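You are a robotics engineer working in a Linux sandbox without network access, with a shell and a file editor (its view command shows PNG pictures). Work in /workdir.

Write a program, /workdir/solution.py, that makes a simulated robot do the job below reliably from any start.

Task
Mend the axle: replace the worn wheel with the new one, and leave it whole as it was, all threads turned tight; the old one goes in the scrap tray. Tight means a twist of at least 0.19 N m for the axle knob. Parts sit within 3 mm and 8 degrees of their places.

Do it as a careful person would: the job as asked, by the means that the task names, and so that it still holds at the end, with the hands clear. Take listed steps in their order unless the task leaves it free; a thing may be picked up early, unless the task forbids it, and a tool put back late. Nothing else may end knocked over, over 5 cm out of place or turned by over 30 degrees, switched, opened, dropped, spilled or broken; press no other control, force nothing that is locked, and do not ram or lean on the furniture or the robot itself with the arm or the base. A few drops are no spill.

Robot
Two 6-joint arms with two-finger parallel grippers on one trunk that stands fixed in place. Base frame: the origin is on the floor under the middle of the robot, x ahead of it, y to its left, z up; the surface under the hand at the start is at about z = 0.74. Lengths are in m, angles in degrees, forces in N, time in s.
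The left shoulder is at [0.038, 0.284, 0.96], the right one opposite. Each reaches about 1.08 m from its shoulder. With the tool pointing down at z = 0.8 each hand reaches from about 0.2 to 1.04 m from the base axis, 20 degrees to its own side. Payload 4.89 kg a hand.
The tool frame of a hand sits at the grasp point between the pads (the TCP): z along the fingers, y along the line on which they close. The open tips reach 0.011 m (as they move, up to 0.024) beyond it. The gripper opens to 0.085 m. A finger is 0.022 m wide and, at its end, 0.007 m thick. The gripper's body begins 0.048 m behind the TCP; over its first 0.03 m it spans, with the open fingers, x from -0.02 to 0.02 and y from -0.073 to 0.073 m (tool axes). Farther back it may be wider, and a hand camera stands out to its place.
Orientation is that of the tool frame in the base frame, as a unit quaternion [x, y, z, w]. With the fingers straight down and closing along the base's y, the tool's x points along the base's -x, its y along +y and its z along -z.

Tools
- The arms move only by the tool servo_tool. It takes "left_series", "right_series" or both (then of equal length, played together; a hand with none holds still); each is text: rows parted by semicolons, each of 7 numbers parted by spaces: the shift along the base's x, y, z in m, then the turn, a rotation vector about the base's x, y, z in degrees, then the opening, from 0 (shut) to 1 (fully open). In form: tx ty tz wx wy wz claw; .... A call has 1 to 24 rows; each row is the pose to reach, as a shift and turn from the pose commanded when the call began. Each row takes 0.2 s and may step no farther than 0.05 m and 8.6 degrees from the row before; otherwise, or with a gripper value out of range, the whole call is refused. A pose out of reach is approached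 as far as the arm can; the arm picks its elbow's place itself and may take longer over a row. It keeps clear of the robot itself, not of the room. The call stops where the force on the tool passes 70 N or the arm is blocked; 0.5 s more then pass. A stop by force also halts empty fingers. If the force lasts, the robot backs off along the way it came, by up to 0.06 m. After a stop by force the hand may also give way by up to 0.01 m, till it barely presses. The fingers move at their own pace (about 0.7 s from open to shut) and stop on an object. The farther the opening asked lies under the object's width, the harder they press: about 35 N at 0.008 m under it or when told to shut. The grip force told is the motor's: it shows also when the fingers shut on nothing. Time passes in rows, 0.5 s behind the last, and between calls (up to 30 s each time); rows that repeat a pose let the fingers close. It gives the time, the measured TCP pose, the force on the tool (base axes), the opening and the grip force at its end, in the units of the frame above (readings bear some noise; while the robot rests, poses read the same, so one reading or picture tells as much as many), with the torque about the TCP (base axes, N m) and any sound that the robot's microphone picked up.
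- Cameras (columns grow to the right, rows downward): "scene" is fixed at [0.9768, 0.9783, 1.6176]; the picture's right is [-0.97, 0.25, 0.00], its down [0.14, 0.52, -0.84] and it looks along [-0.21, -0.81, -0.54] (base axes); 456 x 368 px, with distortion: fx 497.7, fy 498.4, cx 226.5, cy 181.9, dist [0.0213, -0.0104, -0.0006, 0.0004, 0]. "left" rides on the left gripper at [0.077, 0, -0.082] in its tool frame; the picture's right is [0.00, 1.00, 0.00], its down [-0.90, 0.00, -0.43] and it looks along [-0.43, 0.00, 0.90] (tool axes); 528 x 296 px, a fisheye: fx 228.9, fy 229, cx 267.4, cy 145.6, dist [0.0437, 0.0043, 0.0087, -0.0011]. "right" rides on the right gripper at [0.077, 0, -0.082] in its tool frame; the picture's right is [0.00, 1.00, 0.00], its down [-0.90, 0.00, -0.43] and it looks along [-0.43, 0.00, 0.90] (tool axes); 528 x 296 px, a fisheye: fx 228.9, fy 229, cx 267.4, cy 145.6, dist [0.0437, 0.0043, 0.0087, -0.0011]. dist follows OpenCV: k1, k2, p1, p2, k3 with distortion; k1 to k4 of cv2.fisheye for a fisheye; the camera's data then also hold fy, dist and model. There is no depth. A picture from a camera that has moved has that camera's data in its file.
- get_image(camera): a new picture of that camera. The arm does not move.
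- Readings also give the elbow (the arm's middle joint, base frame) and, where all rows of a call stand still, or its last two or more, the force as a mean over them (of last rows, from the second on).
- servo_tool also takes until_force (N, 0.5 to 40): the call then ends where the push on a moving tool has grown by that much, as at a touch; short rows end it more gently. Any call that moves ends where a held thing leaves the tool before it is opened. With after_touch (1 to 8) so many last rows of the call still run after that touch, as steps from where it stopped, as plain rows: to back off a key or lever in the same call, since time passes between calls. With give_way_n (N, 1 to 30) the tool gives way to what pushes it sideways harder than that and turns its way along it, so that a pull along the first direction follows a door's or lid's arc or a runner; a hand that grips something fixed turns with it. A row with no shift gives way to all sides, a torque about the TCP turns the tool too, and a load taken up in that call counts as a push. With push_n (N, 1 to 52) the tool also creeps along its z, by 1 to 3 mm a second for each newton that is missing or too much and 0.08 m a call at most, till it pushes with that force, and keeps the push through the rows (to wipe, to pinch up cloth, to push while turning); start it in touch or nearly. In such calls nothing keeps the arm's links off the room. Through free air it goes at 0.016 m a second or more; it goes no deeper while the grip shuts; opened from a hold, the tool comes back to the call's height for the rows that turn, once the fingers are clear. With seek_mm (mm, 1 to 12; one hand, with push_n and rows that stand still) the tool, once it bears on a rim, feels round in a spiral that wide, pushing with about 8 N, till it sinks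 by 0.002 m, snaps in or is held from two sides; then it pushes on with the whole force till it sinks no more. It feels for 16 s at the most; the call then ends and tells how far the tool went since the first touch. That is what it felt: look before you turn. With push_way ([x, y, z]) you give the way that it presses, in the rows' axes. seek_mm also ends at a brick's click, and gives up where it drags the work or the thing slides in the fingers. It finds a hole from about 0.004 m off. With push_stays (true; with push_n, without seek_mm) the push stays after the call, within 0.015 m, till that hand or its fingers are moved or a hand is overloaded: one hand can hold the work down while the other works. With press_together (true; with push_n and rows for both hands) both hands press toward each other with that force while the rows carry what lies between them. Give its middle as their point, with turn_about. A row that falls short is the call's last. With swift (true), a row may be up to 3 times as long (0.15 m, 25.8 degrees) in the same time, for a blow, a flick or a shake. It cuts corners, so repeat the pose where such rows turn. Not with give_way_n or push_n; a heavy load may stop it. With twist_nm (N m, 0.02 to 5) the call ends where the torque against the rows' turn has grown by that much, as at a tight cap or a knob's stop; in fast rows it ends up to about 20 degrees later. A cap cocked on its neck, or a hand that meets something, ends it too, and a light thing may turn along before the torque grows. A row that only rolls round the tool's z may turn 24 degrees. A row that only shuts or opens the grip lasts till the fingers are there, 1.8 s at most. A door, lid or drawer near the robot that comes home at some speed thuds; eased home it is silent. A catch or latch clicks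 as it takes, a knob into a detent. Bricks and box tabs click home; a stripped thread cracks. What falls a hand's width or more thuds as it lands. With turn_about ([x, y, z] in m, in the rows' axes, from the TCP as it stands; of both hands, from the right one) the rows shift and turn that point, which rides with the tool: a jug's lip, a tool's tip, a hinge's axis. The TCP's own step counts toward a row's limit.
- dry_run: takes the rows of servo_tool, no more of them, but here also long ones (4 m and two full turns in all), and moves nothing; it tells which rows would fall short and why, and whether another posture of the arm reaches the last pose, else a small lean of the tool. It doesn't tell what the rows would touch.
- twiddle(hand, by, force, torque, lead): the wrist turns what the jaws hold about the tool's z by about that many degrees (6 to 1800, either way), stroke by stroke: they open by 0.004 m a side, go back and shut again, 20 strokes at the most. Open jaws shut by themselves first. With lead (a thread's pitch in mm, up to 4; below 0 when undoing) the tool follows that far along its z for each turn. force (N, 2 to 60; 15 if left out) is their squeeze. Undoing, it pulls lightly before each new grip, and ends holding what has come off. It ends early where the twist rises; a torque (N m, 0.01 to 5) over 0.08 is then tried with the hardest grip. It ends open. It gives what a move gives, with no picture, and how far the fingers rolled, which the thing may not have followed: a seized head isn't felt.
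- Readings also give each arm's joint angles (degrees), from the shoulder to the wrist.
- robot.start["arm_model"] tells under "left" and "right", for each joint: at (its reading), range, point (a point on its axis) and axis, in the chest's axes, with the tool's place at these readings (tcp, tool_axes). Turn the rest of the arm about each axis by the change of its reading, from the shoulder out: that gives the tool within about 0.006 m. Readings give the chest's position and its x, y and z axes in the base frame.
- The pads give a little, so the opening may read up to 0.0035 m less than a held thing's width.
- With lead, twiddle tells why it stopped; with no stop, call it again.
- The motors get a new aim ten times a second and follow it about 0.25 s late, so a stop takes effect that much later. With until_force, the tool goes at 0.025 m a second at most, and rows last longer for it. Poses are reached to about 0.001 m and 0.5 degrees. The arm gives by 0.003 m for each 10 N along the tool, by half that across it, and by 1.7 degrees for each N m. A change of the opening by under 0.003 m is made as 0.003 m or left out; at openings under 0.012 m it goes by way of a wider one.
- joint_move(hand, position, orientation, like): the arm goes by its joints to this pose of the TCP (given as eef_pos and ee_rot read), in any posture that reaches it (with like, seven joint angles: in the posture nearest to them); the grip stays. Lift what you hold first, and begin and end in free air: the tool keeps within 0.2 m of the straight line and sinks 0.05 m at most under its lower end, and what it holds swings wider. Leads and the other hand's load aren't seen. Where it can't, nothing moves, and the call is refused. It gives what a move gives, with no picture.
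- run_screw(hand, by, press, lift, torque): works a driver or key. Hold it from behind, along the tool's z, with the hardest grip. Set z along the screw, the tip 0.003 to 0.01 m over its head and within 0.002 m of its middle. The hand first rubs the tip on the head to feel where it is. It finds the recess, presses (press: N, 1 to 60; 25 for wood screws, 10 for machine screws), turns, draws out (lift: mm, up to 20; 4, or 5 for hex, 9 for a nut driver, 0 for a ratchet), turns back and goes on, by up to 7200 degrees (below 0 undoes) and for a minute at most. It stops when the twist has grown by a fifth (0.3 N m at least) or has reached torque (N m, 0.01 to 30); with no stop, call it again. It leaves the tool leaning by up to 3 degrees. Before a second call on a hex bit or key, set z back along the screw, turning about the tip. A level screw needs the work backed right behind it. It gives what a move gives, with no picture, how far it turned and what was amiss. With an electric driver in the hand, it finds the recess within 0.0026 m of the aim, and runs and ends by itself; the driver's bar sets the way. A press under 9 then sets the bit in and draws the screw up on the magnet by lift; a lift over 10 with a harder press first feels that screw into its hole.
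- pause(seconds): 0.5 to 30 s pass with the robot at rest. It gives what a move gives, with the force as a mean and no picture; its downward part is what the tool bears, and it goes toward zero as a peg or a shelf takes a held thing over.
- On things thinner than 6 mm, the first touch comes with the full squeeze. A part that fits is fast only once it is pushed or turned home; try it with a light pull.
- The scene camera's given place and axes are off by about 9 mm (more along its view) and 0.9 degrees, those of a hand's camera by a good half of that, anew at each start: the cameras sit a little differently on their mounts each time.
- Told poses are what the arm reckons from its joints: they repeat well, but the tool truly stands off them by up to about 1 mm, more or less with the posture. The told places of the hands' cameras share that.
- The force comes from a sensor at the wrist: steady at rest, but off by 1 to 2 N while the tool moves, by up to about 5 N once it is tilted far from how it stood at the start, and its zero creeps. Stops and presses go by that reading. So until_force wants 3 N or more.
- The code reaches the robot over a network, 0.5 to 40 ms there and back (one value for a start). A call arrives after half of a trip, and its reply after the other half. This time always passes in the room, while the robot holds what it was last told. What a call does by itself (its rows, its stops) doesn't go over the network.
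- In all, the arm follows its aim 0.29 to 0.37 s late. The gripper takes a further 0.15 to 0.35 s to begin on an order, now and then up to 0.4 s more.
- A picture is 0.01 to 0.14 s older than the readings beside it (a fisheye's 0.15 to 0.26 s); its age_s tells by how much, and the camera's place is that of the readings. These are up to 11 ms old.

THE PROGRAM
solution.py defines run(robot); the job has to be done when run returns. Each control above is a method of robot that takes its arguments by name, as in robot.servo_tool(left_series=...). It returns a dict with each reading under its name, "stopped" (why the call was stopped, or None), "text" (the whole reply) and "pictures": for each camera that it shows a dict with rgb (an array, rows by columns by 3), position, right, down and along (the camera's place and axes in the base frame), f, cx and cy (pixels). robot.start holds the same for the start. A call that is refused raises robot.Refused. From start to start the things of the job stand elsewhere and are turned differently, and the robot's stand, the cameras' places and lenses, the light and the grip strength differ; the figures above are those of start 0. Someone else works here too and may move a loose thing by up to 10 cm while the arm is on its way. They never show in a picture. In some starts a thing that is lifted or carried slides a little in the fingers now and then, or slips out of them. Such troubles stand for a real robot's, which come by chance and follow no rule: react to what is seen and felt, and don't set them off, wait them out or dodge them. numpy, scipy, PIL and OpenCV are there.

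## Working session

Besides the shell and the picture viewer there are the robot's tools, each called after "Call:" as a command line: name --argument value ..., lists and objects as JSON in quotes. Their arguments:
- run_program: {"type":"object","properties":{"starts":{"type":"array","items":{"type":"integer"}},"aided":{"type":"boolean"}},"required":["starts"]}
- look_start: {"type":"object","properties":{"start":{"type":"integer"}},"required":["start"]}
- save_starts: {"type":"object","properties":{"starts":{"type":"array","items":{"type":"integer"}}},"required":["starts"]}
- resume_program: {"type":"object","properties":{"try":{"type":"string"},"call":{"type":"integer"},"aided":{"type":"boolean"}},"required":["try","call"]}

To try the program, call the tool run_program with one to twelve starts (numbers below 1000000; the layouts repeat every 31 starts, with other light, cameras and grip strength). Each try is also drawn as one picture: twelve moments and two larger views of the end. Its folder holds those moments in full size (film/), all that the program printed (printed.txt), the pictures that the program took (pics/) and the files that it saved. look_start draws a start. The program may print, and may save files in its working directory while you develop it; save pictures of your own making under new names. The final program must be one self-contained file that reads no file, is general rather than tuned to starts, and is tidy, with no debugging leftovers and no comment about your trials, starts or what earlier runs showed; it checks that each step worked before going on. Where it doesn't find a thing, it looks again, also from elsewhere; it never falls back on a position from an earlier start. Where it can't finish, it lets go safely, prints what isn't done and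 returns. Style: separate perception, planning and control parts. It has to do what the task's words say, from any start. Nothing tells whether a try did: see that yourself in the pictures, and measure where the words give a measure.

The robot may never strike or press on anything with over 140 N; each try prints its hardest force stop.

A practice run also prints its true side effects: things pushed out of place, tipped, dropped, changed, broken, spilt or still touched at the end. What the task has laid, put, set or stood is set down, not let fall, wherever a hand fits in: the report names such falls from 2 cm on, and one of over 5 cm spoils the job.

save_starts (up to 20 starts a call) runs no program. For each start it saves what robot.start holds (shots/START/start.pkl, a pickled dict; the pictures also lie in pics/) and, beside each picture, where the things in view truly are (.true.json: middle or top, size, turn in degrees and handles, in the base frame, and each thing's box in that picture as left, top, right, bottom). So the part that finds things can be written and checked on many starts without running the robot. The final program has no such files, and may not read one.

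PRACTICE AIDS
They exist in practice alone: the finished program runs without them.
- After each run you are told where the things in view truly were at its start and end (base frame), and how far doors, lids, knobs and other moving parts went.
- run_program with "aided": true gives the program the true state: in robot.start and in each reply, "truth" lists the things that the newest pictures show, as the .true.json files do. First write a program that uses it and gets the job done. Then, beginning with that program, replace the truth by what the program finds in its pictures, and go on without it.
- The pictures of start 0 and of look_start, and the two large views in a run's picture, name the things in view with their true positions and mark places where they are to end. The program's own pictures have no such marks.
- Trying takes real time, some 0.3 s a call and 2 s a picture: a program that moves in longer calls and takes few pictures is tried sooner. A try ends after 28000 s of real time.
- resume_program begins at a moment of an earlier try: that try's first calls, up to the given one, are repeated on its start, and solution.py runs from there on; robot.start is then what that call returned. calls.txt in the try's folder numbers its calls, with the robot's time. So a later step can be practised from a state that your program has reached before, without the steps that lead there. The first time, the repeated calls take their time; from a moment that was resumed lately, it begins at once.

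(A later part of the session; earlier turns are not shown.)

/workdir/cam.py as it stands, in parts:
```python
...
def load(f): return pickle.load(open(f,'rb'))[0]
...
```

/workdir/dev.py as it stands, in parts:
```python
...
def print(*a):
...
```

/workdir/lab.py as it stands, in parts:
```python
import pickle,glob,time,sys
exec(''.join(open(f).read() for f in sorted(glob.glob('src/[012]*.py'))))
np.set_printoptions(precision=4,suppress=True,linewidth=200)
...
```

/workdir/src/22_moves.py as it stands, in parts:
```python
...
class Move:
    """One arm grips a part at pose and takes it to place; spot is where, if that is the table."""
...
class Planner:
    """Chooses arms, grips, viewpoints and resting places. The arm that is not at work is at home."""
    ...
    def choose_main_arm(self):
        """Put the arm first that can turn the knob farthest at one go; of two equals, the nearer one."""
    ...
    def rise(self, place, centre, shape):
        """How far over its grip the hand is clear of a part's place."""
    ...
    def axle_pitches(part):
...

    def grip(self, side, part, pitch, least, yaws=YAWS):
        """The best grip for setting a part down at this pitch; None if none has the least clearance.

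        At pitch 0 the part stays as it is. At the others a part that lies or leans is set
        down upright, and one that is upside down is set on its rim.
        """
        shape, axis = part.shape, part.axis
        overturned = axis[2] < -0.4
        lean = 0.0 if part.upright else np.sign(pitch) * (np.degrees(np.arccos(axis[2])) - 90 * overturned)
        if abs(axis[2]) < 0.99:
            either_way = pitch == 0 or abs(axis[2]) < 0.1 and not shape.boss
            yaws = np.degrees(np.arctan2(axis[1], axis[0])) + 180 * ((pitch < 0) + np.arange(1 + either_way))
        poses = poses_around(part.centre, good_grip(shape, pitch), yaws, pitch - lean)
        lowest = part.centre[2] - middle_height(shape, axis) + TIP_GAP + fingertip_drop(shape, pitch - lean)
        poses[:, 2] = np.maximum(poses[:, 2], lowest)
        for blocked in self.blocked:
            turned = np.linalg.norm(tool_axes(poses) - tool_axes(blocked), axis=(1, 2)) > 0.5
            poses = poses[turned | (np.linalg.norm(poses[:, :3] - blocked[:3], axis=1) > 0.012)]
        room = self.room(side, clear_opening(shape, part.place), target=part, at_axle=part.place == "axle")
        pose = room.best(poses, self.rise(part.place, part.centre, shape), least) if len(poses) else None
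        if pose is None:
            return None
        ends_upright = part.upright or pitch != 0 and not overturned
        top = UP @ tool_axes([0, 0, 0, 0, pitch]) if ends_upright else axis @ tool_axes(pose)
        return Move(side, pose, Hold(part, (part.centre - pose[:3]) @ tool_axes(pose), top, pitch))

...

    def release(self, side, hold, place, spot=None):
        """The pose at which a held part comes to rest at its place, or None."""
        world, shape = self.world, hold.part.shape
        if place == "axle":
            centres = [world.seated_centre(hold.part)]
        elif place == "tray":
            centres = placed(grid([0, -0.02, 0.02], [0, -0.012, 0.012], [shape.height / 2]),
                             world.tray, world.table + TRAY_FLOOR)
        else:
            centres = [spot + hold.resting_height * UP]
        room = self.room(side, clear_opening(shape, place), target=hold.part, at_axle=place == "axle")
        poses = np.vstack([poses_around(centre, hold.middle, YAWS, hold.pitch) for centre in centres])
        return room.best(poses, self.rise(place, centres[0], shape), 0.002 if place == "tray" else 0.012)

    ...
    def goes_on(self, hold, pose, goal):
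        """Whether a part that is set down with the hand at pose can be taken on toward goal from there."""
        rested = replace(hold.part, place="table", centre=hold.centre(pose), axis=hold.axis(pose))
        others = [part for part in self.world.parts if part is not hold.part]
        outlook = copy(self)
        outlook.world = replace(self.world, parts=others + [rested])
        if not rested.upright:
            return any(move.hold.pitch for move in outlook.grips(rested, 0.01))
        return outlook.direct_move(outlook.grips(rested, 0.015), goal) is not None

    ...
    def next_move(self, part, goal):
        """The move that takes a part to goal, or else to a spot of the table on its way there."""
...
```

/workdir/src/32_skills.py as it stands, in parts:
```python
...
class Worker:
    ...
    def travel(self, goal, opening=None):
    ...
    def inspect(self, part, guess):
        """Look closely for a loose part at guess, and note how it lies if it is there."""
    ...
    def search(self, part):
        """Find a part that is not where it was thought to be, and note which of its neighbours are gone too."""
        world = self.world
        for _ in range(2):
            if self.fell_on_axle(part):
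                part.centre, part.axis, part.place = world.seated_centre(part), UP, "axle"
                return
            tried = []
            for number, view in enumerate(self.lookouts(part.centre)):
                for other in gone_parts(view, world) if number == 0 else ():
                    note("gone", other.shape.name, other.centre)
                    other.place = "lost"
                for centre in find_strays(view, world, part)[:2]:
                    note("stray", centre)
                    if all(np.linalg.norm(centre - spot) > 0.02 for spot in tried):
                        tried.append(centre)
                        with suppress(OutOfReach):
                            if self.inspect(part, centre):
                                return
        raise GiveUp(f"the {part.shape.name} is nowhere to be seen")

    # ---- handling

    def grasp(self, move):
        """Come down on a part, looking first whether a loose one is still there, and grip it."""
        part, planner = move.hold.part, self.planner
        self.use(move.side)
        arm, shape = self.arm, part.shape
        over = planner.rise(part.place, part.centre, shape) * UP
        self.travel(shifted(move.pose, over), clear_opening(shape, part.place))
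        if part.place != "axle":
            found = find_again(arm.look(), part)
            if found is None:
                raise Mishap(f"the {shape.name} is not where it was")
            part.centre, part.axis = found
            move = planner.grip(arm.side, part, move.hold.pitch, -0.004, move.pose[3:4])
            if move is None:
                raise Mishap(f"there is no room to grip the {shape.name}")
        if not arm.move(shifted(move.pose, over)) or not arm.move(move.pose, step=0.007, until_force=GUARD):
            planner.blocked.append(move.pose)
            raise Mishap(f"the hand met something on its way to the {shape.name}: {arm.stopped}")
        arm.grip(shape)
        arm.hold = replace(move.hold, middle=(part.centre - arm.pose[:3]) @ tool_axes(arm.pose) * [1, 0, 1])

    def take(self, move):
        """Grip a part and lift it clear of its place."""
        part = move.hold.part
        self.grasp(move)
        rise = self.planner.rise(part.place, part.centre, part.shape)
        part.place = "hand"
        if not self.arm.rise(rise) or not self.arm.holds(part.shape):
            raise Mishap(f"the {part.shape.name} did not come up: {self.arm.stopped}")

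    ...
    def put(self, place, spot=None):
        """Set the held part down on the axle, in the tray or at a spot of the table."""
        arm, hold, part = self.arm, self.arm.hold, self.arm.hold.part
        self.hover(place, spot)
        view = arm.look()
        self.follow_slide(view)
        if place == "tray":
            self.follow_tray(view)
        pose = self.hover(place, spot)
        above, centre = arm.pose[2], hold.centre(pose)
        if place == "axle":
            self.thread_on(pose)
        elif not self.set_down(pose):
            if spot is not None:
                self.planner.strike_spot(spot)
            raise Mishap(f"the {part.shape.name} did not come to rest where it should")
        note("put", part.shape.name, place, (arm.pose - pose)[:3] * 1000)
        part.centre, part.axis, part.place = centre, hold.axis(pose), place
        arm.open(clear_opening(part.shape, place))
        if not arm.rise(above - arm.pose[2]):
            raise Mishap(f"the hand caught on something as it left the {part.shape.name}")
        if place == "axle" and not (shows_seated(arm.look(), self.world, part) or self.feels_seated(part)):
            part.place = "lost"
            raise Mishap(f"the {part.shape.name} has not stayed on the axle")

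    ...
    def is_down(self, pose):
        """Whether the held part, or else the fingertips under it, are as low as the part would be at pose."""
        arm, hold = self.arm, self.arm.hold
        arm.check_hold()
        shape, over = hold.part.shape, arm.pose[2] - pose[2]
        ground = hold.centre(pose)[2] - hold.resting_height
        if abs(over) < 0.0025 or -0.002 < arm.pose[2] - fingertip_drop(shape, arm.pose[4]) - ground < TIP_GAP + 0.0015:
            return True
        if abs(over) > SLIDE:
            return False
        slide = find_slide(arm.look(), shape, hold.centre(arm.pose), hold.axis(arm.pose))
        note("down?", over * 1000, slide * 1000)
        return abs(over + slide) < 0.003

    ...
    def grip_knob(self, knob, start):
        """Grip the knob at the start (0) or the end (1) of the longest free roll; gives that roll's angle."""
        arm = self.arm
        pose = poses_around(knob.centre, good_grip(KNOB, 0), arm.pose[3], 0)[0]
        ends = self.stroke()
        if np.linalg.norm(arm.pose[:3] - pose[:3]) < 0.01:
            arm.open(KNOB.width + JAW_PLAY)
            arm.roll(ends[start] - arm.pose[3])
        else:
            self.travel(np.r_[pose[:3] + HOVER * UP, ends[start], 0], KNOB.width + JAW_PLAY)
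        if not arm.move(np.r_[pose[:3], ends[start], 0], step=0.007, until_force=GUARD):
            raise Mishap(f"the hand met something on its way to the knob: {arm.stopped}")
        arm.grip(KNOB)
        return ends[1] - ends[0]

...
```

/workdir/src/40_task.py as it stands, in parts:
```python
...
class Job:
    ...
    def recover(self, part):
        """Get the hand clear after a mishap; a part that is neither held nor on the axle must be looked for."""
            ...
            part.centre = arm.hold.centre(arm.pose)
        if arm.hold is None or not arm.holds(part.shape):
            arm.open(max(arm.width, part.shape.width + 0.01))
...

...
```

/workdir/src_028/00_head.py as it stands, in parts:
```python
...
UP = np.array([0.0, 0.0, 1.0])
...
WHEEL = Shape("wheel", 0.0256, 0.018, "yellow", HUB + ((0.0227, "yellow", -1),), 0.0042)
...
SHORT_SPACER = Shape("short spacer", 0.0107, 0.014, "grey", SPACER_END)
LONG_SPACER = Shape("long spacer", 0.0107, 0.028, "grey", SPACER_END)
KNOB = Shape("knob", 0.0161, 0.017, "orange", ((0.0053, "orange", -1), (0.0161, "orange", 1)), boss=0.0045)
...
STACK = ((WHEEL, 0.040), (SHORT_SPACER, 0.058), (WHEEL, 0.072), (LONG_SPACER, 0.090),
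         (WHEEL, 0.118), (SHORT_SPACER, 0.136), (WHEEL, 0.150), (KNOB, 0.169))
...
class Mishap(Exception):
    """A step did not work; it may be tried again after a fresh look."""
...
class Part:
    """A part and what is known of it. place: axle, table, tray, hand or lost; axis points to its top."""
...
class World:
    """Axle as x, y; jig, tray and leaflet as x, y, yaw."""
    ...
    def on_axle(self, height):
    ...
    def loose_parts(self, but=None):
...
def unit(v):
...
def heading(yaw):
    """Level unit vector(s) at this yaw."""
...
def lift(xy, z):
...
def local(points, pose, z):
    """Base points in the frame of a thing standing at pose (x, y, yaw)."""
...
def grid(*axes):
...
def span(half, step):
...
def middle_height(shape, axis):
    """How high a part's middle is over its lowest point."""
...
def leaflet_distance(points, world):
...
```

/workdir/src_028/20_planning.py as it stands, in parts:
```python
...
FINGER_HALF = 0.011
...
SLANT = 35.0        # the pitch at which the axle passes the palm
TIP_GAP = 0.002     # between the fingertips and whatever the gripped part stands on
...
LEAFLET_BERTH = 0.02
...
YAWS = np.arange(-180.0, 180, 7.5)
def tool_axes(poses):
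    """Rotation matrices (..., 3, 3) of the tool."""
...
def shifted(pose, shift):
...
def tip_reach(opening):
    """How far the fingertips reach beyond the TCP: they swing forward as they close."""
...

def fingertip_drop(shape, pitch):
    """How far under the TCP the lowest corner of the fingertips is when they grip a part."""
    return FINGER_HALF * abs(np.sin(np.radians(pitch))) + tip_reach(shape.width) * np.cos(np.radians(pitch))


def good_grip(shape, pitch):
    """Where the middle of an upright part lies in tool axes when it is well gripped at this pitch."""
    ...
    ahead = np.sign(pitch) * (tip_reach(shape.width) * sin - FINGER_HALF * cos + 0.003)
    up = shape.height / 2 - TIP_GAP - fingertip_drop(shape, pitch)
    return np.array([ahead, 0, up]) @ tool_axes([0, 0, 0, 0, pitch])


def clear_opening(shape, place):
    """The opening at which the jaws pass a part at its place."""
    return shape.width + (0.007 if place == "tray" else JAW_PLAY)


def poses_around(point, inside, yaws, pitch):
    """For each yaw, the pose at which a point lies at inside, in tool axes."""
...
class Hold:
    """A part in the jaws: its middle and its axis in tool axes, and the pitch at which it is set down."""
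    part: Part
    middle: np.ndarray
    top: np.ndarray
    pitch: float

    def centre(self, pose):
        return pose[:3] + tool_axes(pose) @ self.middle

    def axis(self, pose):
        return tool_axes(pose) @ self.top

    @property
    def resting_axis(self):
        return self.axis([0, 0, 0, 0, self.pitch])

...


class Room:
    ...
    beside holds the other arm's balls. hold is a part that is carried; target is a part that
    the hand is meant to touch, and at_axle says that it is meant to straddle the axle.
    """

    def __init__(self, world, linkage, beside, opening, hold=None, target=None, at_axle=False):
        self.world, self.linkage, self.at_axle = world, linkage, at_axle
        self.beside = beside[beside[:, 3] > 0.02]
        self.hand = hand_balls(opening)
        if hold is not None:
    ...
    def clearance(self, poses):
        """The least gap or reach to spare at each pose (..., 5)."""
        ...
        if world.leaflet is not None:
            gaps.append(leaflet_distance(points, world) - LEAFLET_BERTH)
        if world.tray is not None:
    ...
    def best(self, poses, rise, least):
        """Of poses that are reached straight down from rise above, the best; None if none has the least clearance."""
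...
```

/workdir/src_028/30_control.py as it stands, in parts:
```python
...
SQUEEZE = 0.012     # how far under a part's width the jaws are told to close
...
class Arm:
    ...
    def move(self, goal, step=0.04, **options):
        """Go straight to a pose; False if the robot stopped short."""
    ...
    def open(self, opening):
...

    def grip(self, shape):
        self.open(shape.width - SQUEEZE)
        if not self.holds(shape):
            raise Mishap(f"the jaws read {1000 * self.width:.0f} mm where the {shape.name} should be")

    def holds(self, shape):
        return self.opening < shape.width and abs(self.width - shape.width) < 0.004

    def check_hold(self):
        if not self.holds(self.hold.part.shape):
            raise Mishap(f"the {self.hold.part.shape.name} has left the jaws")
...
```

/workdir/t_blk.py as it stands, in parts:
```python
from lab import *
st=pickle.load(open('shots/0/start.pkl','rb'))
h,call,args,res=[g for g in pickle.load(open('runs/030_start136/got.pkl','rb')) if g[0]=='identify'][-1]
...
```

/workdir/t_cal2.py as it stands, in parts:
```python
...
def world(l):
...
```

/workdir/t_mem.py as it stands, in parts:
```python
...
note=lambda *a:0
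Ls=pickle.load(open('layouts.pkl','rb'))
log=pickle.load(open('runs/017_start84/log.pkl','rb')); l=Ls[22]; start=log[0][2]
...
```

View /workdir/v/a.png

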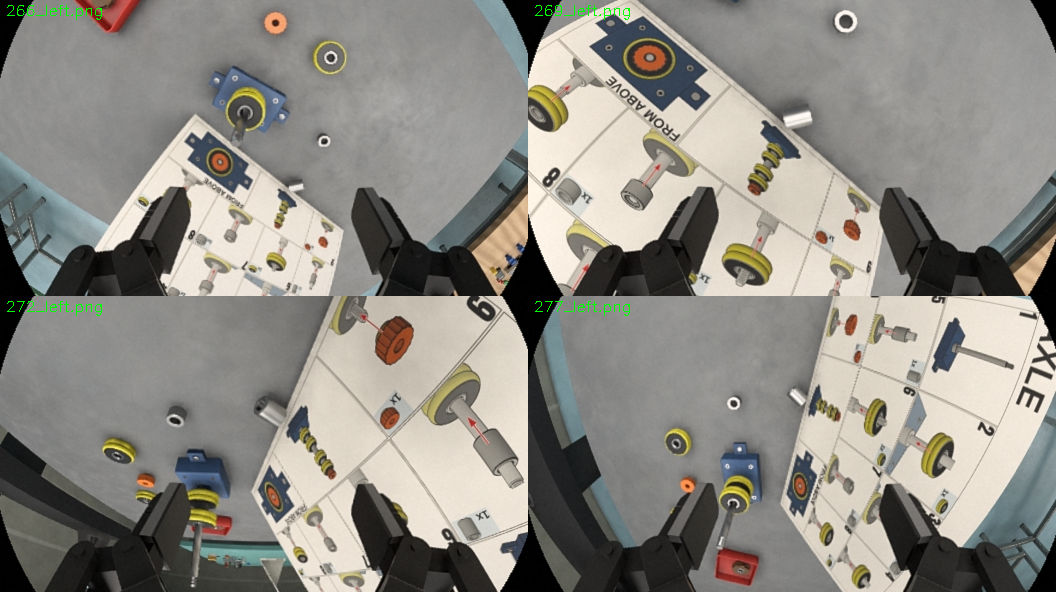

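```bash
cd /workdir && rm -rf src_031 && cp -r src src_031 && python3 - <<'E'
def edit(p,pairs):
    s=open(p).read()
    for a,b in pairs:
        assert s.count(a)==1,(p,a,s.count(a))
        s=s.replace(a,b)
    open(p,'w').write(s)
edit('src/20_planning.py',[
('''def fingertip_drop(shape, pitch):
    """How far under the TCP the lowest corner of the fingertips is when they grip a part."""
    return FINGER_HALF * abs(np.sin(np.radians(pitch))) + tip_reach(shape.width) * np.cos(np.radians(pitch))''',
'''def fingertip_drop(opening, pitch):
    """How far under the TCP the lowest corner of the fingertips is."""
    return FINGER_HALF * abs(np.sin(np.radians(pitch))) + tip_reach(opening) * np.cos(np.radians(pitch))'''),
('TIP_GAP - fingertip_drop(shape, pitch)','TIP_GAP - fingertip_drop(shape.width, pitch)'),
('''def clear_opening(shape, place):
    """The opening at which the jaws pass a part at its place."""
    return shape.width + (''','''def clear_opening(width, place):
    """The opening at which the jaws pass a part of this width at its place."""
    return width + ('''),
('''    """A part in the jaws: its middle and its axis in tool axes, and the pitch at which it is set down."""
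    part: Part
    middle: np.ndarray
    top: np.ndarray
    pitch: float
''','''    """A part in the jaws: its middle and its axis in tool axes, and the pitch at which it is set down.

    The jaws are on its rim, or else on its two faces.
    """
    part: Part
    middle: np.ndarray
    top: np.ndarray
    pitch: float
    by_faces: bool

    @property
    def width(self):
        return self.part.shape.height if self.by_faces else self.part.shape.width
'''),
('''    the hand is meant to touch, and at_axle says that it is meant to straddle the axle.
    """

    def __init__(self, world, linkage, beside, opening, hold=None, target=None, at_axle=False):
        self.world, self.linkage, self.at_axle = world, linkage, at_axle
''','''    the hand is meant to touch, and at_axle says that it is meant to straddle the axle.
    berth is the room that is left to the leaflet besides.
    """

    def __init__(self, world, linkage, beside, opening, hold=None, target=None, at_axle=False, berth=LEAFLET_BERTH):
        self.world, self.linkage, self.at_axle, self.berth = world, linkage, at_axle, berth
'''),
('leaflet_distance(points, world) - LEAFLET_BERTH)','leaflet_distance(points, world) - self.berth)'),
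])
s=open('src/22_moves.py').read()
a=s.index('    def grip(self'); b=s.index('    def release(')
s=s[:a]+'''    def grip(self, side, part, pitch, least, yaws=YAWS, by_faces=False):
        """The best grip for setting a part down at this pitch; None if none has the least clearance.

        At pitch 0, or by its faces, the part stays as it is. Otherwise a part that lies or
        leans is set down upright, and one that is upside down is set on its rim.
        """
        shape, axis = part.shape, part.axis
        width = shape.height if by_faces else shape.width
        stays, overturned = pitch == 0 or by_faces, axis[2] < -0.4
        lean = 0.0 if part.upright or stays else np.sign(pitch) * (np.degrees(np.arccos(axis[2])) - 90 * overturned)
        if abs(axis[2]) < 0.99:
            either_way = stays or abs(axis[2]) < 0.1 and not shape.boss
            yaws = np.degrees(np.arctan2(axis[1], axis[0])) + 180 * ((pitch < 0) + np.arange(1 + either_way))
        poses = poses_around(part.centre, good_grip(shape, pitch), yaws + 90 * by_faces, pitch - lean)
        lowest = part.centre[2] - middle_height(shape, axis) + TIP_GAP + fingertip_drop(width, pitch - lean)
        poses[:, 2] = np.maximum(poses[:, 2], lowest)
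        for blocked in self.blocked:
            turned = np.linalg.norm(tool_axes(poses) - tool_axes(blocked), axis=(1, 2)) > 0.5
            poses = poses[turned | (np.linalg.norm(poses[:, :3] - blocked[:3], axis=1) > 0.012)]
        room = self.room(side, clear_opening(width, part.place), target=part, at_axle=part.place == "axle",
                         berth=np.clip(2.5 * least, 0, LEAFLET_BERTH))
        pose = room.best(poses, self.rise(part.place, part.centre, shape), least) if len(poses) else None
        if pose is None:
            return None
        ends_upright = part.upright or not (stays or overturned)
        top = UP @ tool_axes([0, 0, 0, 0, pitch]) if ends_upright else axis @ tool_axes(pose)
        return Move(side, pose, Hold(part, (part.centre - pose[:3]) @ tool_axes(pose), top, pitch, by_faces))

    def grips(self, part, least):
        """The ways to take a part, the preferred first; by its faces only if it lies with no room beside its rim."""
        if part.place == "axle":
            options = product(self.sides, self.axle_pitches(part))
        elif part.upright:
            options = product(self.sides, (0.0, SLANT, 20.0, -SLANT, -55.0))
        else:
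            options = [*product(self.sides, (SLANT, 41.0, -49.0, -55.0)), *product(self.sides, (0.0,))]
        moves = [self.grip(side, part, pitch, least) for side, pitch in options]
        if not any(moves) and abs(part.axis[2]) < 0.15:
            moves = [self.grip(side, part, pitch, least, by_faces=True)
                     for side, pitch in product(self.sides, (0.0, 20.0, -20.0, SLANT, -SLANT))]
        return list(filter(None, moves))

'''+s[b:]
open('src/22_moves.py','w').write(s)
edit('src/22_moves.py',[
('room = self.room(side, clear_opening(shape, place), target=hold.part','room = self.room(side, clear_opening(hold.width, place), target=hold.part'),
('return any(move.hold.pitch for move in','return any(move.hold.pitch and not move.hold.by_faces for move in'),
])
edit('src/30_control.py',[
('''    def grip(self, shape):
        self.open(shape.width - SQUEEZE)
        if not self.holds(shape):
            raise Mishap(f"the jaws read {1000 * self.width:.0f} mm where the {shape.name} should be")

    def holds(self, shape):
        return self.opening < shape.width and abs(self.width - shape.width) < 0.004

    def check_hold(self):
        if not self.holds(self.hold.part.shape):''','''    def grip(self, width):
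        self.open(width - SQUEEZE)
        if not self.holds(width):
            raise Mishap(f"the jaws read {1000 * self.width:.0f} mm where a part of {1000 * width:.0f} mm should be")

    def holds(self, width):
        return self.opening < width and abs(self.width - width) < 0.004

    def check_hold(self):
        if not self.holds(self.hold.width):'''),
])
s=open('src/32_skills.py').read().replace('arm.grip(KNOB)','arm.grip(KNOB.width)'); open('src/32_skills.py','w').write(s)
edit('src/32_skills.py',[
('self.travel(shifted(move.pose, over), clear_opening(shape, part.place))','self.travel(shifted(move.pose, over), clear_opening(move.hold.width, part.place))'),
('move.hold.pitch, -0.004, move.pose[3:4])','move.hold.pitch, -0.004, move.pose[3:4], move.hold.by_faces)'),
('        arm.grip(shape)\n','        arm.grip(move.hold.width)\n'),
('not self.arm.holds(part.shape):','not self.arm.holds(move.hold.width):'),
('arm.open(clear_opening(part.shape, place))','arm.open(clear_opening(hold.width, place))'),
('''        if abs(over) < 0.0025 or -0.002 < arm.pose[2] - fingertip_drop(shape, arm.pose[4]) - ground < TIP_GAP + 0.0015:''',
'''        tips = arm.pose[2] - fingertip_drop(hold.width, arm.pose[4])
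        if abs(over) < 0.0025 or -0.002 < tips - ground < TIP_GAP + 0.0015:'''),
('''                            if self.inspect(part, centre):
                                return
''','''                            if self.inspect(part, centre):
                                return
            for other in world.loose_parts():
                if other.shape.colour == "grey":    # the part may have knocked a light spacer off and taken its place
                    other.place = "lost"
'''),
])
edit('src/40_task.py',[('not arm.holds(part.shape):','not arm.holds(arm.hold.width):')])
E
grep -n "holds(\|fingertip_drop(\|clear_opening(\|\.grip(" src/*.py | grep -v "def " | cut -c1-150
cat > t_wall.py <<'E'
"""is there a move for a part that has come to rest against the leaflet, the jig or the tray?"""
from lab import *
st=pickle.load(open('shots/0/start.pkl','rb')); LY=pickle.load(open('layouts.pkl','rb'))
if len(sys.argv)>2: exec(''.join(open(f).read() for f in sorted(glob.glob(sys.argv[2]+'/[012]*.py'))))
rng=np.random.default_rng(1); R={}
for k in range(int(sys.argv[1])):
    l=LY[k%31]; w=World(axle=np.array(l['axle']),jig=np.r_[l['axle'],0],leaflet=np.array(l['leaflet']),tray=np.array(l['tray']))
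    w.parts=[Part(s,z,'axle',w.on_axle(z+s.height/2)) for s,z in STACK[:3]]
    wall=rng.choice(['leaflet','jig','tray']); sh,lie=[(WHEEL,0),(LONG_SPACER,1),(SHORT_SPACER,1),(SHORT_SPACER,0)][rng.integers(4)]
    f=dict(leaflet=leaflet_distance,jig=jig_distance,tray=tray_distance)[wall]
    for _ in range(100000):
        ax=heading(rng.uniform(0,180)) if lie else UP; c=lift(w.axle+rng.uniform(-.25,.25,2),w.table+middle_height(sh,ax))
        if f(c,w)>sh.ball+0.003: continue
        u=unit(np.cross(ax,[.3,.1,.9])); a=np.radians(np.arange(0,360,15))[:,None]
        pts=np.vstack([c+e*sh.height/2*ax+sh.radius*(np.cos(a)*u+np.sin(a)*np.cross(ax,u)) for e in (-1,1)])
        if 0<f(pts,w).min()<0.002 and min(g(pts,w).min() for g in (leaflet_distance,jig_distance,tray_distance))>0 and (wall!='leaflet' or local(c,w.leaflet,w.table)[1]<-.09): break
    else: continue
    part=Part(sh,0.09,'table',c,ax); w.parts.append(part)
    P=Planner(w,st); P.choose_main_arm(); P.spots=lift(w.axle+grid(span(.3,.05),span(.3,.05)),w.table); P.spots=P.spots[np.linalg.norm(P.spots[:,:2]-w.axle,axis=1)>.125]
    try: m=P.next_move(part,'axle'); r='faces' if getattr(m.hold,'by_faces',0) else 'ok'
    except Mishap: r='none'
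    R.setdefault((str(wall),sh.name,lie),[]).append(r)
for k in sorted(R): print(k,{str(x):R[k].count(x) for x in sorted(set(R[k]))})
E
(python3 t_wall.py 150 src_031 > v/w0.txt 2>&1 &); python3 t_wall.py 150 > v/w1.txt 2>&1; paste v/w0.txt v/w1.txt | sed 's/\t([^)]*)/  ->/'
```

```text
src/20_planning.py:63:    up = shape.height / 2 - TIP_GAP - fingertip_drop(shape.width, pitch)
src/22_moves.py:62:        lowest = part.centre[2] - middle_height(shape, axis) + TIP_GAP + fingertip_drop(width, pitch - lean)
src/22_moves.py:67:        room = self.room(side, clear_opening(width, part.place), target=part, at_axle=part.place == "axle",
src/22_moves.py:84:        moves = [self.grip(side, part, pitch, least) for side, pitch in options]
src/22_moves.py:86:            moves = [self.grip(side, part, pitch, least, by_faces=True)
src/22_moves.py:100:        room = self.room(side, clear_opening(hold.width, place), target=hold.part, at_axle=place == "axle")
src/30_control.py:86:        if not self.holds(width):
src/30_control.py:93:        if not self.holds(self.hold.width):
src/32_skills.py:179:        self.travel(shifted(move.pose, over), clear_opening(move.hold.width, part.place))
src/32_skills.py:185:            move = planner.grip(arm.side, part, move.hold.pitch, -0.004, move.pose[3:4], move.hold.by_faces)
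src/32_skills.py:191:        arm.grip(move.hold.width)
src/32_skills.py:200:        if not self.arm.rise(rise) or not self.arm.holds(move.hold.width):
src/32_skills.py:239:        arm.open(clear_opening(hold.width, place))
src/32_skills.py:274:        tips = arm.pose[2] - fingertip_drop(hold.width, arm.pose[4])
src/32_skills.py:338:        arm.grip(KNOB.width)
src/32_skills.py:380:        arm.grip(KNOB.width)
src/40_task.py:185:        if arm.hold is None or not arm.holds(arm.hold.width):
('jig', 'long spacer', 1) {'none': 4, 'ok': 5}  -> {'none': 4, 'ok': 5}
('jig', 'short spacer', 0) {'none': 3, 'ok': 11}  -> {'none': 2, 'ok': 12}
('jig', 'short spacer', 1) {'none': 9, 'ok': 3}  -> {'none': 9, 'ok': 3}
('jig', 'wheel', 0) {'none': 1, 'ok': 13}  -> {'none': 1, 'ok': 13}
('leaflet', 'long spacer', 1) {'none': 15, 'ok': 1}  -> {'faces': 4, 'none': 2, 'ok': 10}
('leaflet', 'short spacer', 0) {'none': 12}  -> {'ok': 12}
('leaflet', 'short spacer', 1) {'none': 13}  -> {'faces': 1, 'none': 4, 'ok': 8}
('leaflet', 'wheel', 0) {'none': 1, 'ok': 15}  -> {'none': 1, 'ok': 15}
('tray', 'long spacer', 1) {'none': 3, 'ok': 6}  -> {'faces': 2, 'none': 2, 'ok': 5}
('tray', 'short spacer', 0) {'ok': 12}  -> {'ok': 12}
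('tray', 'short spacer', 1) {'none': 4, 'ok': 6}  -> {'faces': 2, 'none': 2, 'ok': 6}
('tray', 'wheel', 0) {'ok': 12}  -> {'ok': 12}
```

```bash
cd /workdir; ls; diff -ru src_031 src | head -300; cmp solution.py final_v3.py && echo same
```

```text
build.sh
cam.py
dbg.py
dev.py
exp1.py
final_v1.py
final_v2.py
final_v3.py
lab.py
layouts.pkl
leaf
leafdata.py
lib0.py
m.py
m0.txt
m1.txt
m_why.py
mock.py
mont.py
mont2.py
pics
rp.py
runs
sab.py
shots
solution.py
sp.pkl
sp_R.npy
src
src_013
src_016
src_019
src_028
src_031
start0
strip_notes.py
summ.py
t18.py
t72.py
t83.py
t_218.py
t_218b.py
t_blk.py
t_cal2.py
t_coarse.py
t_col.py
t_first.py
t_first2.py
t_held.py
t_id.py
t_idsum.py
t_leaf.py
t_leaf2.py
t_leaf3.py
t_leaf4.py
t_ly.py
t_mem.py
t_moved.py
t_plan.py
t_plan2.py
t_ring.py
t_seat.py
t_size.py
t_slide.py
t_sp.py
t_sp2.py
t_sp3.py
t_sp4.py
t_str.py
t_tmp.py
t_truth.py
t_wall.py
t_white.py
v
diff -ru src_031/20_planning.py src/20_planning.py
--- src_031/20_planning.py	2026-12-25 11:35:36.076430028 +0000
+++ src/20_planning.py	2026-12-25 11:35:36.098168367 +0000
@@ -51,22 +51,22 @@
 FINGER_BALLS = 18
 
 
-def fingertip_drop(shape, pitch):
-    """How far under the TCP the lowest corner of the fingertips is when they grip a part."""
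-    return FINGER_HALF * abs(np.sin(np.radians(pitch))) + tip_reach(shape.width) * np.cos(np.radians(pitch))
+def fingertip_drop(opening, pitch):
+    """How far under the TCP the lowest corner of the fingertips is."""
+    return FINGER_HALF * abs(np.sin(np.radians(pitch))) + tip_reach(opening) * np.cos(np.radians(pitch))
 
 
 def good_grip(shape, pitch):
     """Where the middle of an upright part lies in tool axes when it is well gripped at this pitch."""
     sin, cos = np.sin(np.radians(abs(pitch))), np.cos(np.radians(pitch))
     ahead = np.sign(pitch) * (tip_reach(shape.width) * sin - FINGER_HALF * cos + 0.003)
-    up = shape.height / 2 - TIP_GAP - fingertip_drop(shape, pitch)
+    up = shape.height / 2 - TIP_GAP - fingertip_drop(shape.width, pitch)
     return np.array([ahead, 0, up]) @ tool_axes([0, 0, 0, 0, pitch])
 
 
-def clear_opening(shape, place):
-    """The opening at which the jaws pass a part at its place."""
-    return shape.width + (0.007 if place == "tray" else JAW_PLAY)
+def clear_opening(width, place):
+    """The opening at which the jaws pass a part of this width at its place."""
+    return width + (0.007 if place == "tray" else JAW_PLAY)
 
 
 def poses_around(point, inside, yaws, pitch):
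@@ -146,11 +146,19 @@
 
 @dataclass
 class Hold:
-    """A part in the jaws: its middle and its axis in tool axes, and the pitch at which it is set down."""
+    """A part in the jaws: its middle and its axis in tool axes, and the pitch at which it is set down.
+
+    The jaws are on its rim, or else on its two faces.
+    """
     part: Part
     middle: np.ndarray
     top: np.ndarray
     pitch: float
+    by_faces: bool
+
+    @property
+    def width(self):
+        return self.part.shape.height if self.by_faces else self.part.shape.width
 
     def centre(self, pose):
         return pose[:3] + tool_axes(pose) @ self.middle
@@ -172,10 +180,11 @@
 
     beside holds the other arm's balls. hold is a part that is carried; target is a part that
     the hand is meant to touch, and at_axle says that it is meant to straddle the axle.
+    berth is the room that is left to the leaflet besides.
     """
 
-    def __init__(self, world, linkage, beside, opening, hold=None, target=None, at_axle=False):
-        self.world, self.linkage, self.at_axle = world, linkage, at_axle
+    def __init__(self, world, linkage, beside, opening, hold=None, target=None, at_axle=False, berth=LEAFLET_BERTH):
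+        self.world, self.linkage, self.at_axle, self.berth = world, linkage, at_axle, berth
         self.beside = beside[beside[:, 3] > 0.02]
         self.hand = hand_balls(opening)
         if hold is not None:
@@ -191,7 +200,7 @@
         over_table[:, :FINGER_BALLS] += 0.03
         gaps = [over_table, jig_distance(points, world)]
         if world.leaflet is not None:
-            gaps.append(leaflet_distance(points, world) - LEAFLET_BERTH)
+            gaps.append(leaflet_distance(points, world) - self.berth)
         if world.tray is not None:
             gaps.append(tray_distance(points, world, hollow=True))
         if not self.at_axle:
diff -ru src_031/22_moves.py src/22_moves.py
--- src_031/22_moves.py	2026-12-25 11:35:36.076773738 +0000
+++ src/22_moves.py	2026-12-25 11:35:36.098831117 +0000
@@ -45,41 +45,47 @@
             return (0.0,)
         return (0.0, SLANT) if AXLE_TIP - part.seat < 0.05 else (SLANT,)
 
-    def grip(self, side, part, pitch, least, yaws=YAWS):
+    def grip(self, side, part, pitch, least, yaws=YAWS, by_faces=False):
         """The best grip for setting a part down at this pitch; None if none has the least clearance.
 
-        At pitch 0 the part stays as it is. At the others a part that lies or leans is set
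-        down upright, and one that is upside down is set on its rim.
+        At pitch 0, or by its faces, the part stays as it is. Otherwise a part that lies or
+        leans is set down upright, and one that is upside down is set on its rim.
         """
         shape, axis = part.shape, part.axis
-        overturned = axis[2] < -0.4
-        lean = 0.0 if part.upright else np.sign(pitch) * (np.degrees(np.arccos(axis[2])) - 90 * overturned)
+        width = shape.height if by_faces else shape.width
+        stays, overturned = pitch == 0 or by_faces, axis[2] < -0.4
+        lean = 0.0 if part.upright or stays else np.sign(pitch) * (np.degrees(np.arccos(axis[2])) - 90 * overturned)
         if abs(axis[2]) < 0.99:
-            either_way = pitch == 0 or abs(axis[2]) < 0.1 and not shape.boss
+            either_way = stays or abs(axis[2]) < 0.1 and not shape.boss
             yaws = np.degrees(np.arctan2(axis[1], axis[0])) + 180 * ((pitch < 0) + np.arange(1 + either_way))
-        poses = poses_around(part.centre, good_grip(shape, pitch), yaws, pitch - lean)
-        lowest = part.centre[2] - middle_height(shape, axis) + TIP_GAP + fingertip_drop(shape, pitch - lean)
+        poses = poses_around(part.centre, good_grip(shape, pitch), yaws + 90 * by_faces, pitch - lean)
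+        lowest = part.centre[2] - middle_height(shape, axis) + TIP_GAP + fingertip_drop(width, pitch - lean)
         poses[:, 2] = np.maximum(poses[:, 2], lowest)
         for blocked in self.blocked:
             turned = np.linalg.norm(tool_axes(poses) - tool_axes(blocked), axis=(1, 2)) > 0.5
             poses = poses[turned | (np.linalg.norm(poses[:, :3] - blocked[:3], axis=1) > 0.012)]
-        room = self.room(side, clear_opening(shape, part.place), target=part, at_axle=part.place == "axle")
+        room = self.room(side, clear_opening(width, part.place), target=part, at_axle=part.place == "axle",
+                         berth=np.clip(2.5 * least, 0, LEAFLET_BERTH))
         pose = room.best(poses, self.rise(part.place, part.centre, shape), least) if len(poses) else None
         if pose is None:
             return None
-        ends_upright = part.upright or pitch != 0 and not overturned
+        ends_upright = part.upright or not (stays or overturned)
         top = UP @ tool_axes([0, 0, 0, 0, pitch]) if ends_upright else axis @ tool_axes(pose)
-        return Move(side, pose, Hold(part, (part.centre - pose[:3]) @ tool_axes(pose), top, pitch))
+        return Move(side, pose, Hold(part, (part.centre - pose[:3]) @ tool_axes(pose), top, pitch, by_faces))
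 
     def grips(self, part, least):
-        """The ways to take a part, the preferred first."""
+        """The ways to take a part, the preferred first; by its faces only if it lies with no room beside its rim."""
         if part.place == "axle":
             options = product(self.sides, self.axle_pitches(part))
         elif part.upright:
             options = product(self.sides, (0.0, SLANT, 20.0, -SLANT, -55.0))
         else:
             options = [*product(self.sides, (SLANT, 41.0, -49.0, -55.0)), *product(self.sides, (0.0,))]
-        return list(filter(None, (self.grip(side, part, pitch, least) for side, pitch in options)))
+        moves = [self.grip(side, part, pitch, least) for side, pitch in options]
+        if not any(moves) and abs(part.axis[2]) < 0.15:
+            moves = [self.grip(side, part, pitch, least, by_faces=True)
+                     for side, pitch in product(self.sides, (0.0, 20.0, -20.0, SLANT, -SLANT))]
+        return list(filter(None, moves))
 
     def release(self, side, hold, place, spot=None):
         """The pose at which a held part comes to rest at its place, or None."""
@@ -91,7 +97,7 @@
                              world.tray, world.table + TRAY_FLOOR)
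         else:
             centres = [spot + hold.resting_height * UP]
-        room = self.room(side, clear_opening(shape, place), target=hold.part, at_axle=place == "axle")
+        room = self.room(side, clear_opening(hold.width, place), target=hold.part, at_axle=place == "axle")
         poses = np.vstack([poses_around(centre, hold.middle, YAWS, hold.pitch) for centre in centres])
         return room.best(poses, self.rise(place, centres[0], shape), 0.002 if place == "tray" else 0.012)
 
@@ -111,7 +117,7 @@
         outlook = copy(self)
         outlook.world = replace(self.world, parts=others + [rested])
         if not rested.upright:
-            return any(move.hold.pitch for move in outlook.grips(rested, 0.01))
+            return any(move.hold.pitch and not move.hold.by_faces for move in outlook.grips(rested, 0.01))
         return outlook.direct_move(outlook.grips(rested, 0.015), goal) is not None
 
     def move_aside(self, grips, goal):
diff -ru src_031/30_control.py src/30_control.py
--- src_031/30_control.py	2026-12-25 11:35:36.076817828 +0000
+++ src/30_control.py	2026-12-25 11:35:36.100012207 +0000
@@ -81,16 +81,16 @@
         self.opening, self.hold = opening, None
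         self._play(np.zeros((1, 6)))
 
-    def grip(self, shape):
-        self.open(shape.width - SQUEEZE)
-        if not self.holds(shape):
-            raise Mishap(f"the jaws read {1000 * self.width:.0f} mm where the {shape.name} should be")
+    def grip(self, width):
+        self.open(width - SQUEEZE)
+        if not self.holds(width):
+            raise Mishap(f"the jaws read {1000 * self.width:.0f} mm where a part of {1000 * width:.0f} mm should be")
 
-    def holds(self, shape):
-        return self.opening < shape.width and abs(self.width - shape.width) < 0.004
+    def holds(self, width):
+        return self.opening < width and abs(self.width - width) < 0.004
 
     def check_hold(self):
-        if not self.holds(self.hold.part.shape):
+        if not self.holds(self.hold.width):
             raise Mishap(f"the {self.hold.part.shape.name} has left the jaws")
 
     def look(self):
diff -ru src_031/32_skills.py src/32_skills.py
--- src_031/32_skills.py	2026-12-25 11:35:36.076861308 +0000
+++ src/32_skills.py	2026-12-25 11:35:36.100425667 +0000
@@ -163,6 +163,9 @@
                         with suppress(OutOfReach):
                             if self.inspect(part, centre):
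                                 return
+            for other in world.loose_parts():
+                if other.shape.colour == "grey":    # the part may have knocked a light spacer off and taken its place
+                    other.place = "lost"
         raise GiveUp(f"the {part.shape.name} is nowhere to be seen")
 
     # ---- handling
@@ -173,19 +176,19 @@
         self.use(move.side)
         arm, shape = self.arm, part.shape
         over = planner.rise(part.place, part.centre, shape) * UP
-        self.travel(shifted(move.pose, over), clear_opening(shape, part.place))
+        self.travel(shifted(move.pose, over), clear_opening(move.hold.width, part.place))
         if part.place != "axle":
             found = find_again(arm.look(), part)
             if found is None:
                 raise Mishap(f"the {shape.name} is not where it was")
             part.centre, part.axis = found
-            move = planner.grip(arm.side, part, move.hold.pitch, -0.004, move.pose[3:4])
+            move = planner.grip(arm.side, part, move.hold.pitch, -0.004, move.pose[3:4], move.hold.by_faces)
             if move is None:
                 raise Mishap(f"there is no room to grip the {shape.name}")
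         if not arm.move(shifted(move.pose, over)) or not arm.move(move.pose, step=0.007, until_force=GUARD):
             planner.blocked.append(move.pose)
             raise Mishap(f"the hand met something on its way to the {shape.name}: {arm.stopped}")
-        arm.grip(shape)
+        arm.grip(move.hold.width)
         arm.hold = replace(move.hold, middle=(part.centre - arm.pose[:3]) @ tool_axes(arm.pose) * [1, 0, 1])
 
     def take(self, move):
@@ -194,7 +197,7 @@
         self.grasp(move)
         rise = self.planner.rise(part.place, part.centre, part.shape)
         part.place = "hand"
-        if not self.arm.rise(rise) or not self.arm.holds(part.shape):
+        if not self.arm.rise(rise) or not self.arm.holds(move.hold.width):
             raise Mishap(f"the {part.shape.name} did not come up: {self.arm.stopped}")
 
     def follow_slide(self, view):
@@ -233,7 +236,7 @@
             raise Mishap(f"the {part.shape.name} did not come to rest where it should")
         note("put", part.shape.name, place, (arm.pose - pose)[:3] * 1000)
         part.centre, part.axis, part.place = centre, hold.axis(pose), place
-        arm.open(clear_opening(part.shape, place))
+        arm.open(clear_opening(hold.width, place))
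         if not arm.rise(above - arm.pose[2]):
             raise Mishap(f"the hand caught on something as it left the {part.shape.name}")
         if place == "axle" and not (shows_seated(arm.look(), self.world, part) or self.feels_seated(part)):
@@ -268,7 +271,8 @@
         arm.check_hold()
         shape, over = hold.part.shape, arm.pose[2] - pose[2]
         ground = hold.centre(pose)[2] - hold.resting_height
-        if abs(over) < 0.0025 or -0.002 < arm.pose[2] - fingertip_drop(shape, arm.pose[4]) - ground < TIP_GAP + 0.0015:
+        tips = arm.pose[2] - fingertip_drop(hold.width, arm.pose[4])
+        if abs(over) < 0.0025 or -0.002 < tips - ground < TIP_GAP + 0.0015:
             return True
         if abs(over) > SLIDE:
             return False
@@ -331,7 +335,7 @@
             self.travel(np.r_[pose[:3] + HOVER * UP, ends[start], 0], KNOB.width + JAW_PLAY)
         if not arm.move(np.r_[pose[:3], ends[start], 0], step=0.007, until_force=GUARD):
             raise Mishap(f"the hand met something on its way to the knob: {arm.stopped}")
-        arm.grip(KNOB)
+        arm.grip(KNOB.width)
         return ends[1] - ends[0]
 
     def unscrew(self, knob):
@@ -373,7 +377,7 @@
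         self.grip_knob(knob, 1)
         arm.open(KNOB.width + JAW_PLAY)
         slack = arm.twist
-        arm.grip(KNOB)
+        arm.grip(KNOB.width)
         for _ in range(20):
             arm.roll(-np.clip((TIGHT - (arm.twist - slack)) / 0.04, 2, 4), 2.0)
             note("tighten", arm.pose[3], arm.twist, slack)
diff -ru src_031/40_task.py src/40_task.py
--- src_031/40_task.py	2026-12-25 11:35:36.076899238 +0000
+++ src/40_task.py	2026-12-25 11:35:36.100697807 +0000
@@ -182,7 +182,7 @@
         arm = self.worker.arm
         if arm.hold is not None:
             part.centre = arm.hold.centre(arm.pose)
-        if arm.hold is None or not arm.holds(part.shape):
+        if arm.hold is None or not arm.holds(arm.hold.width):
             arm.open(max(arm.width, part.shape.width + 0.01))
         self.worker.get_clear()
         if arm.hold is None and part.place != "axle":
same
```

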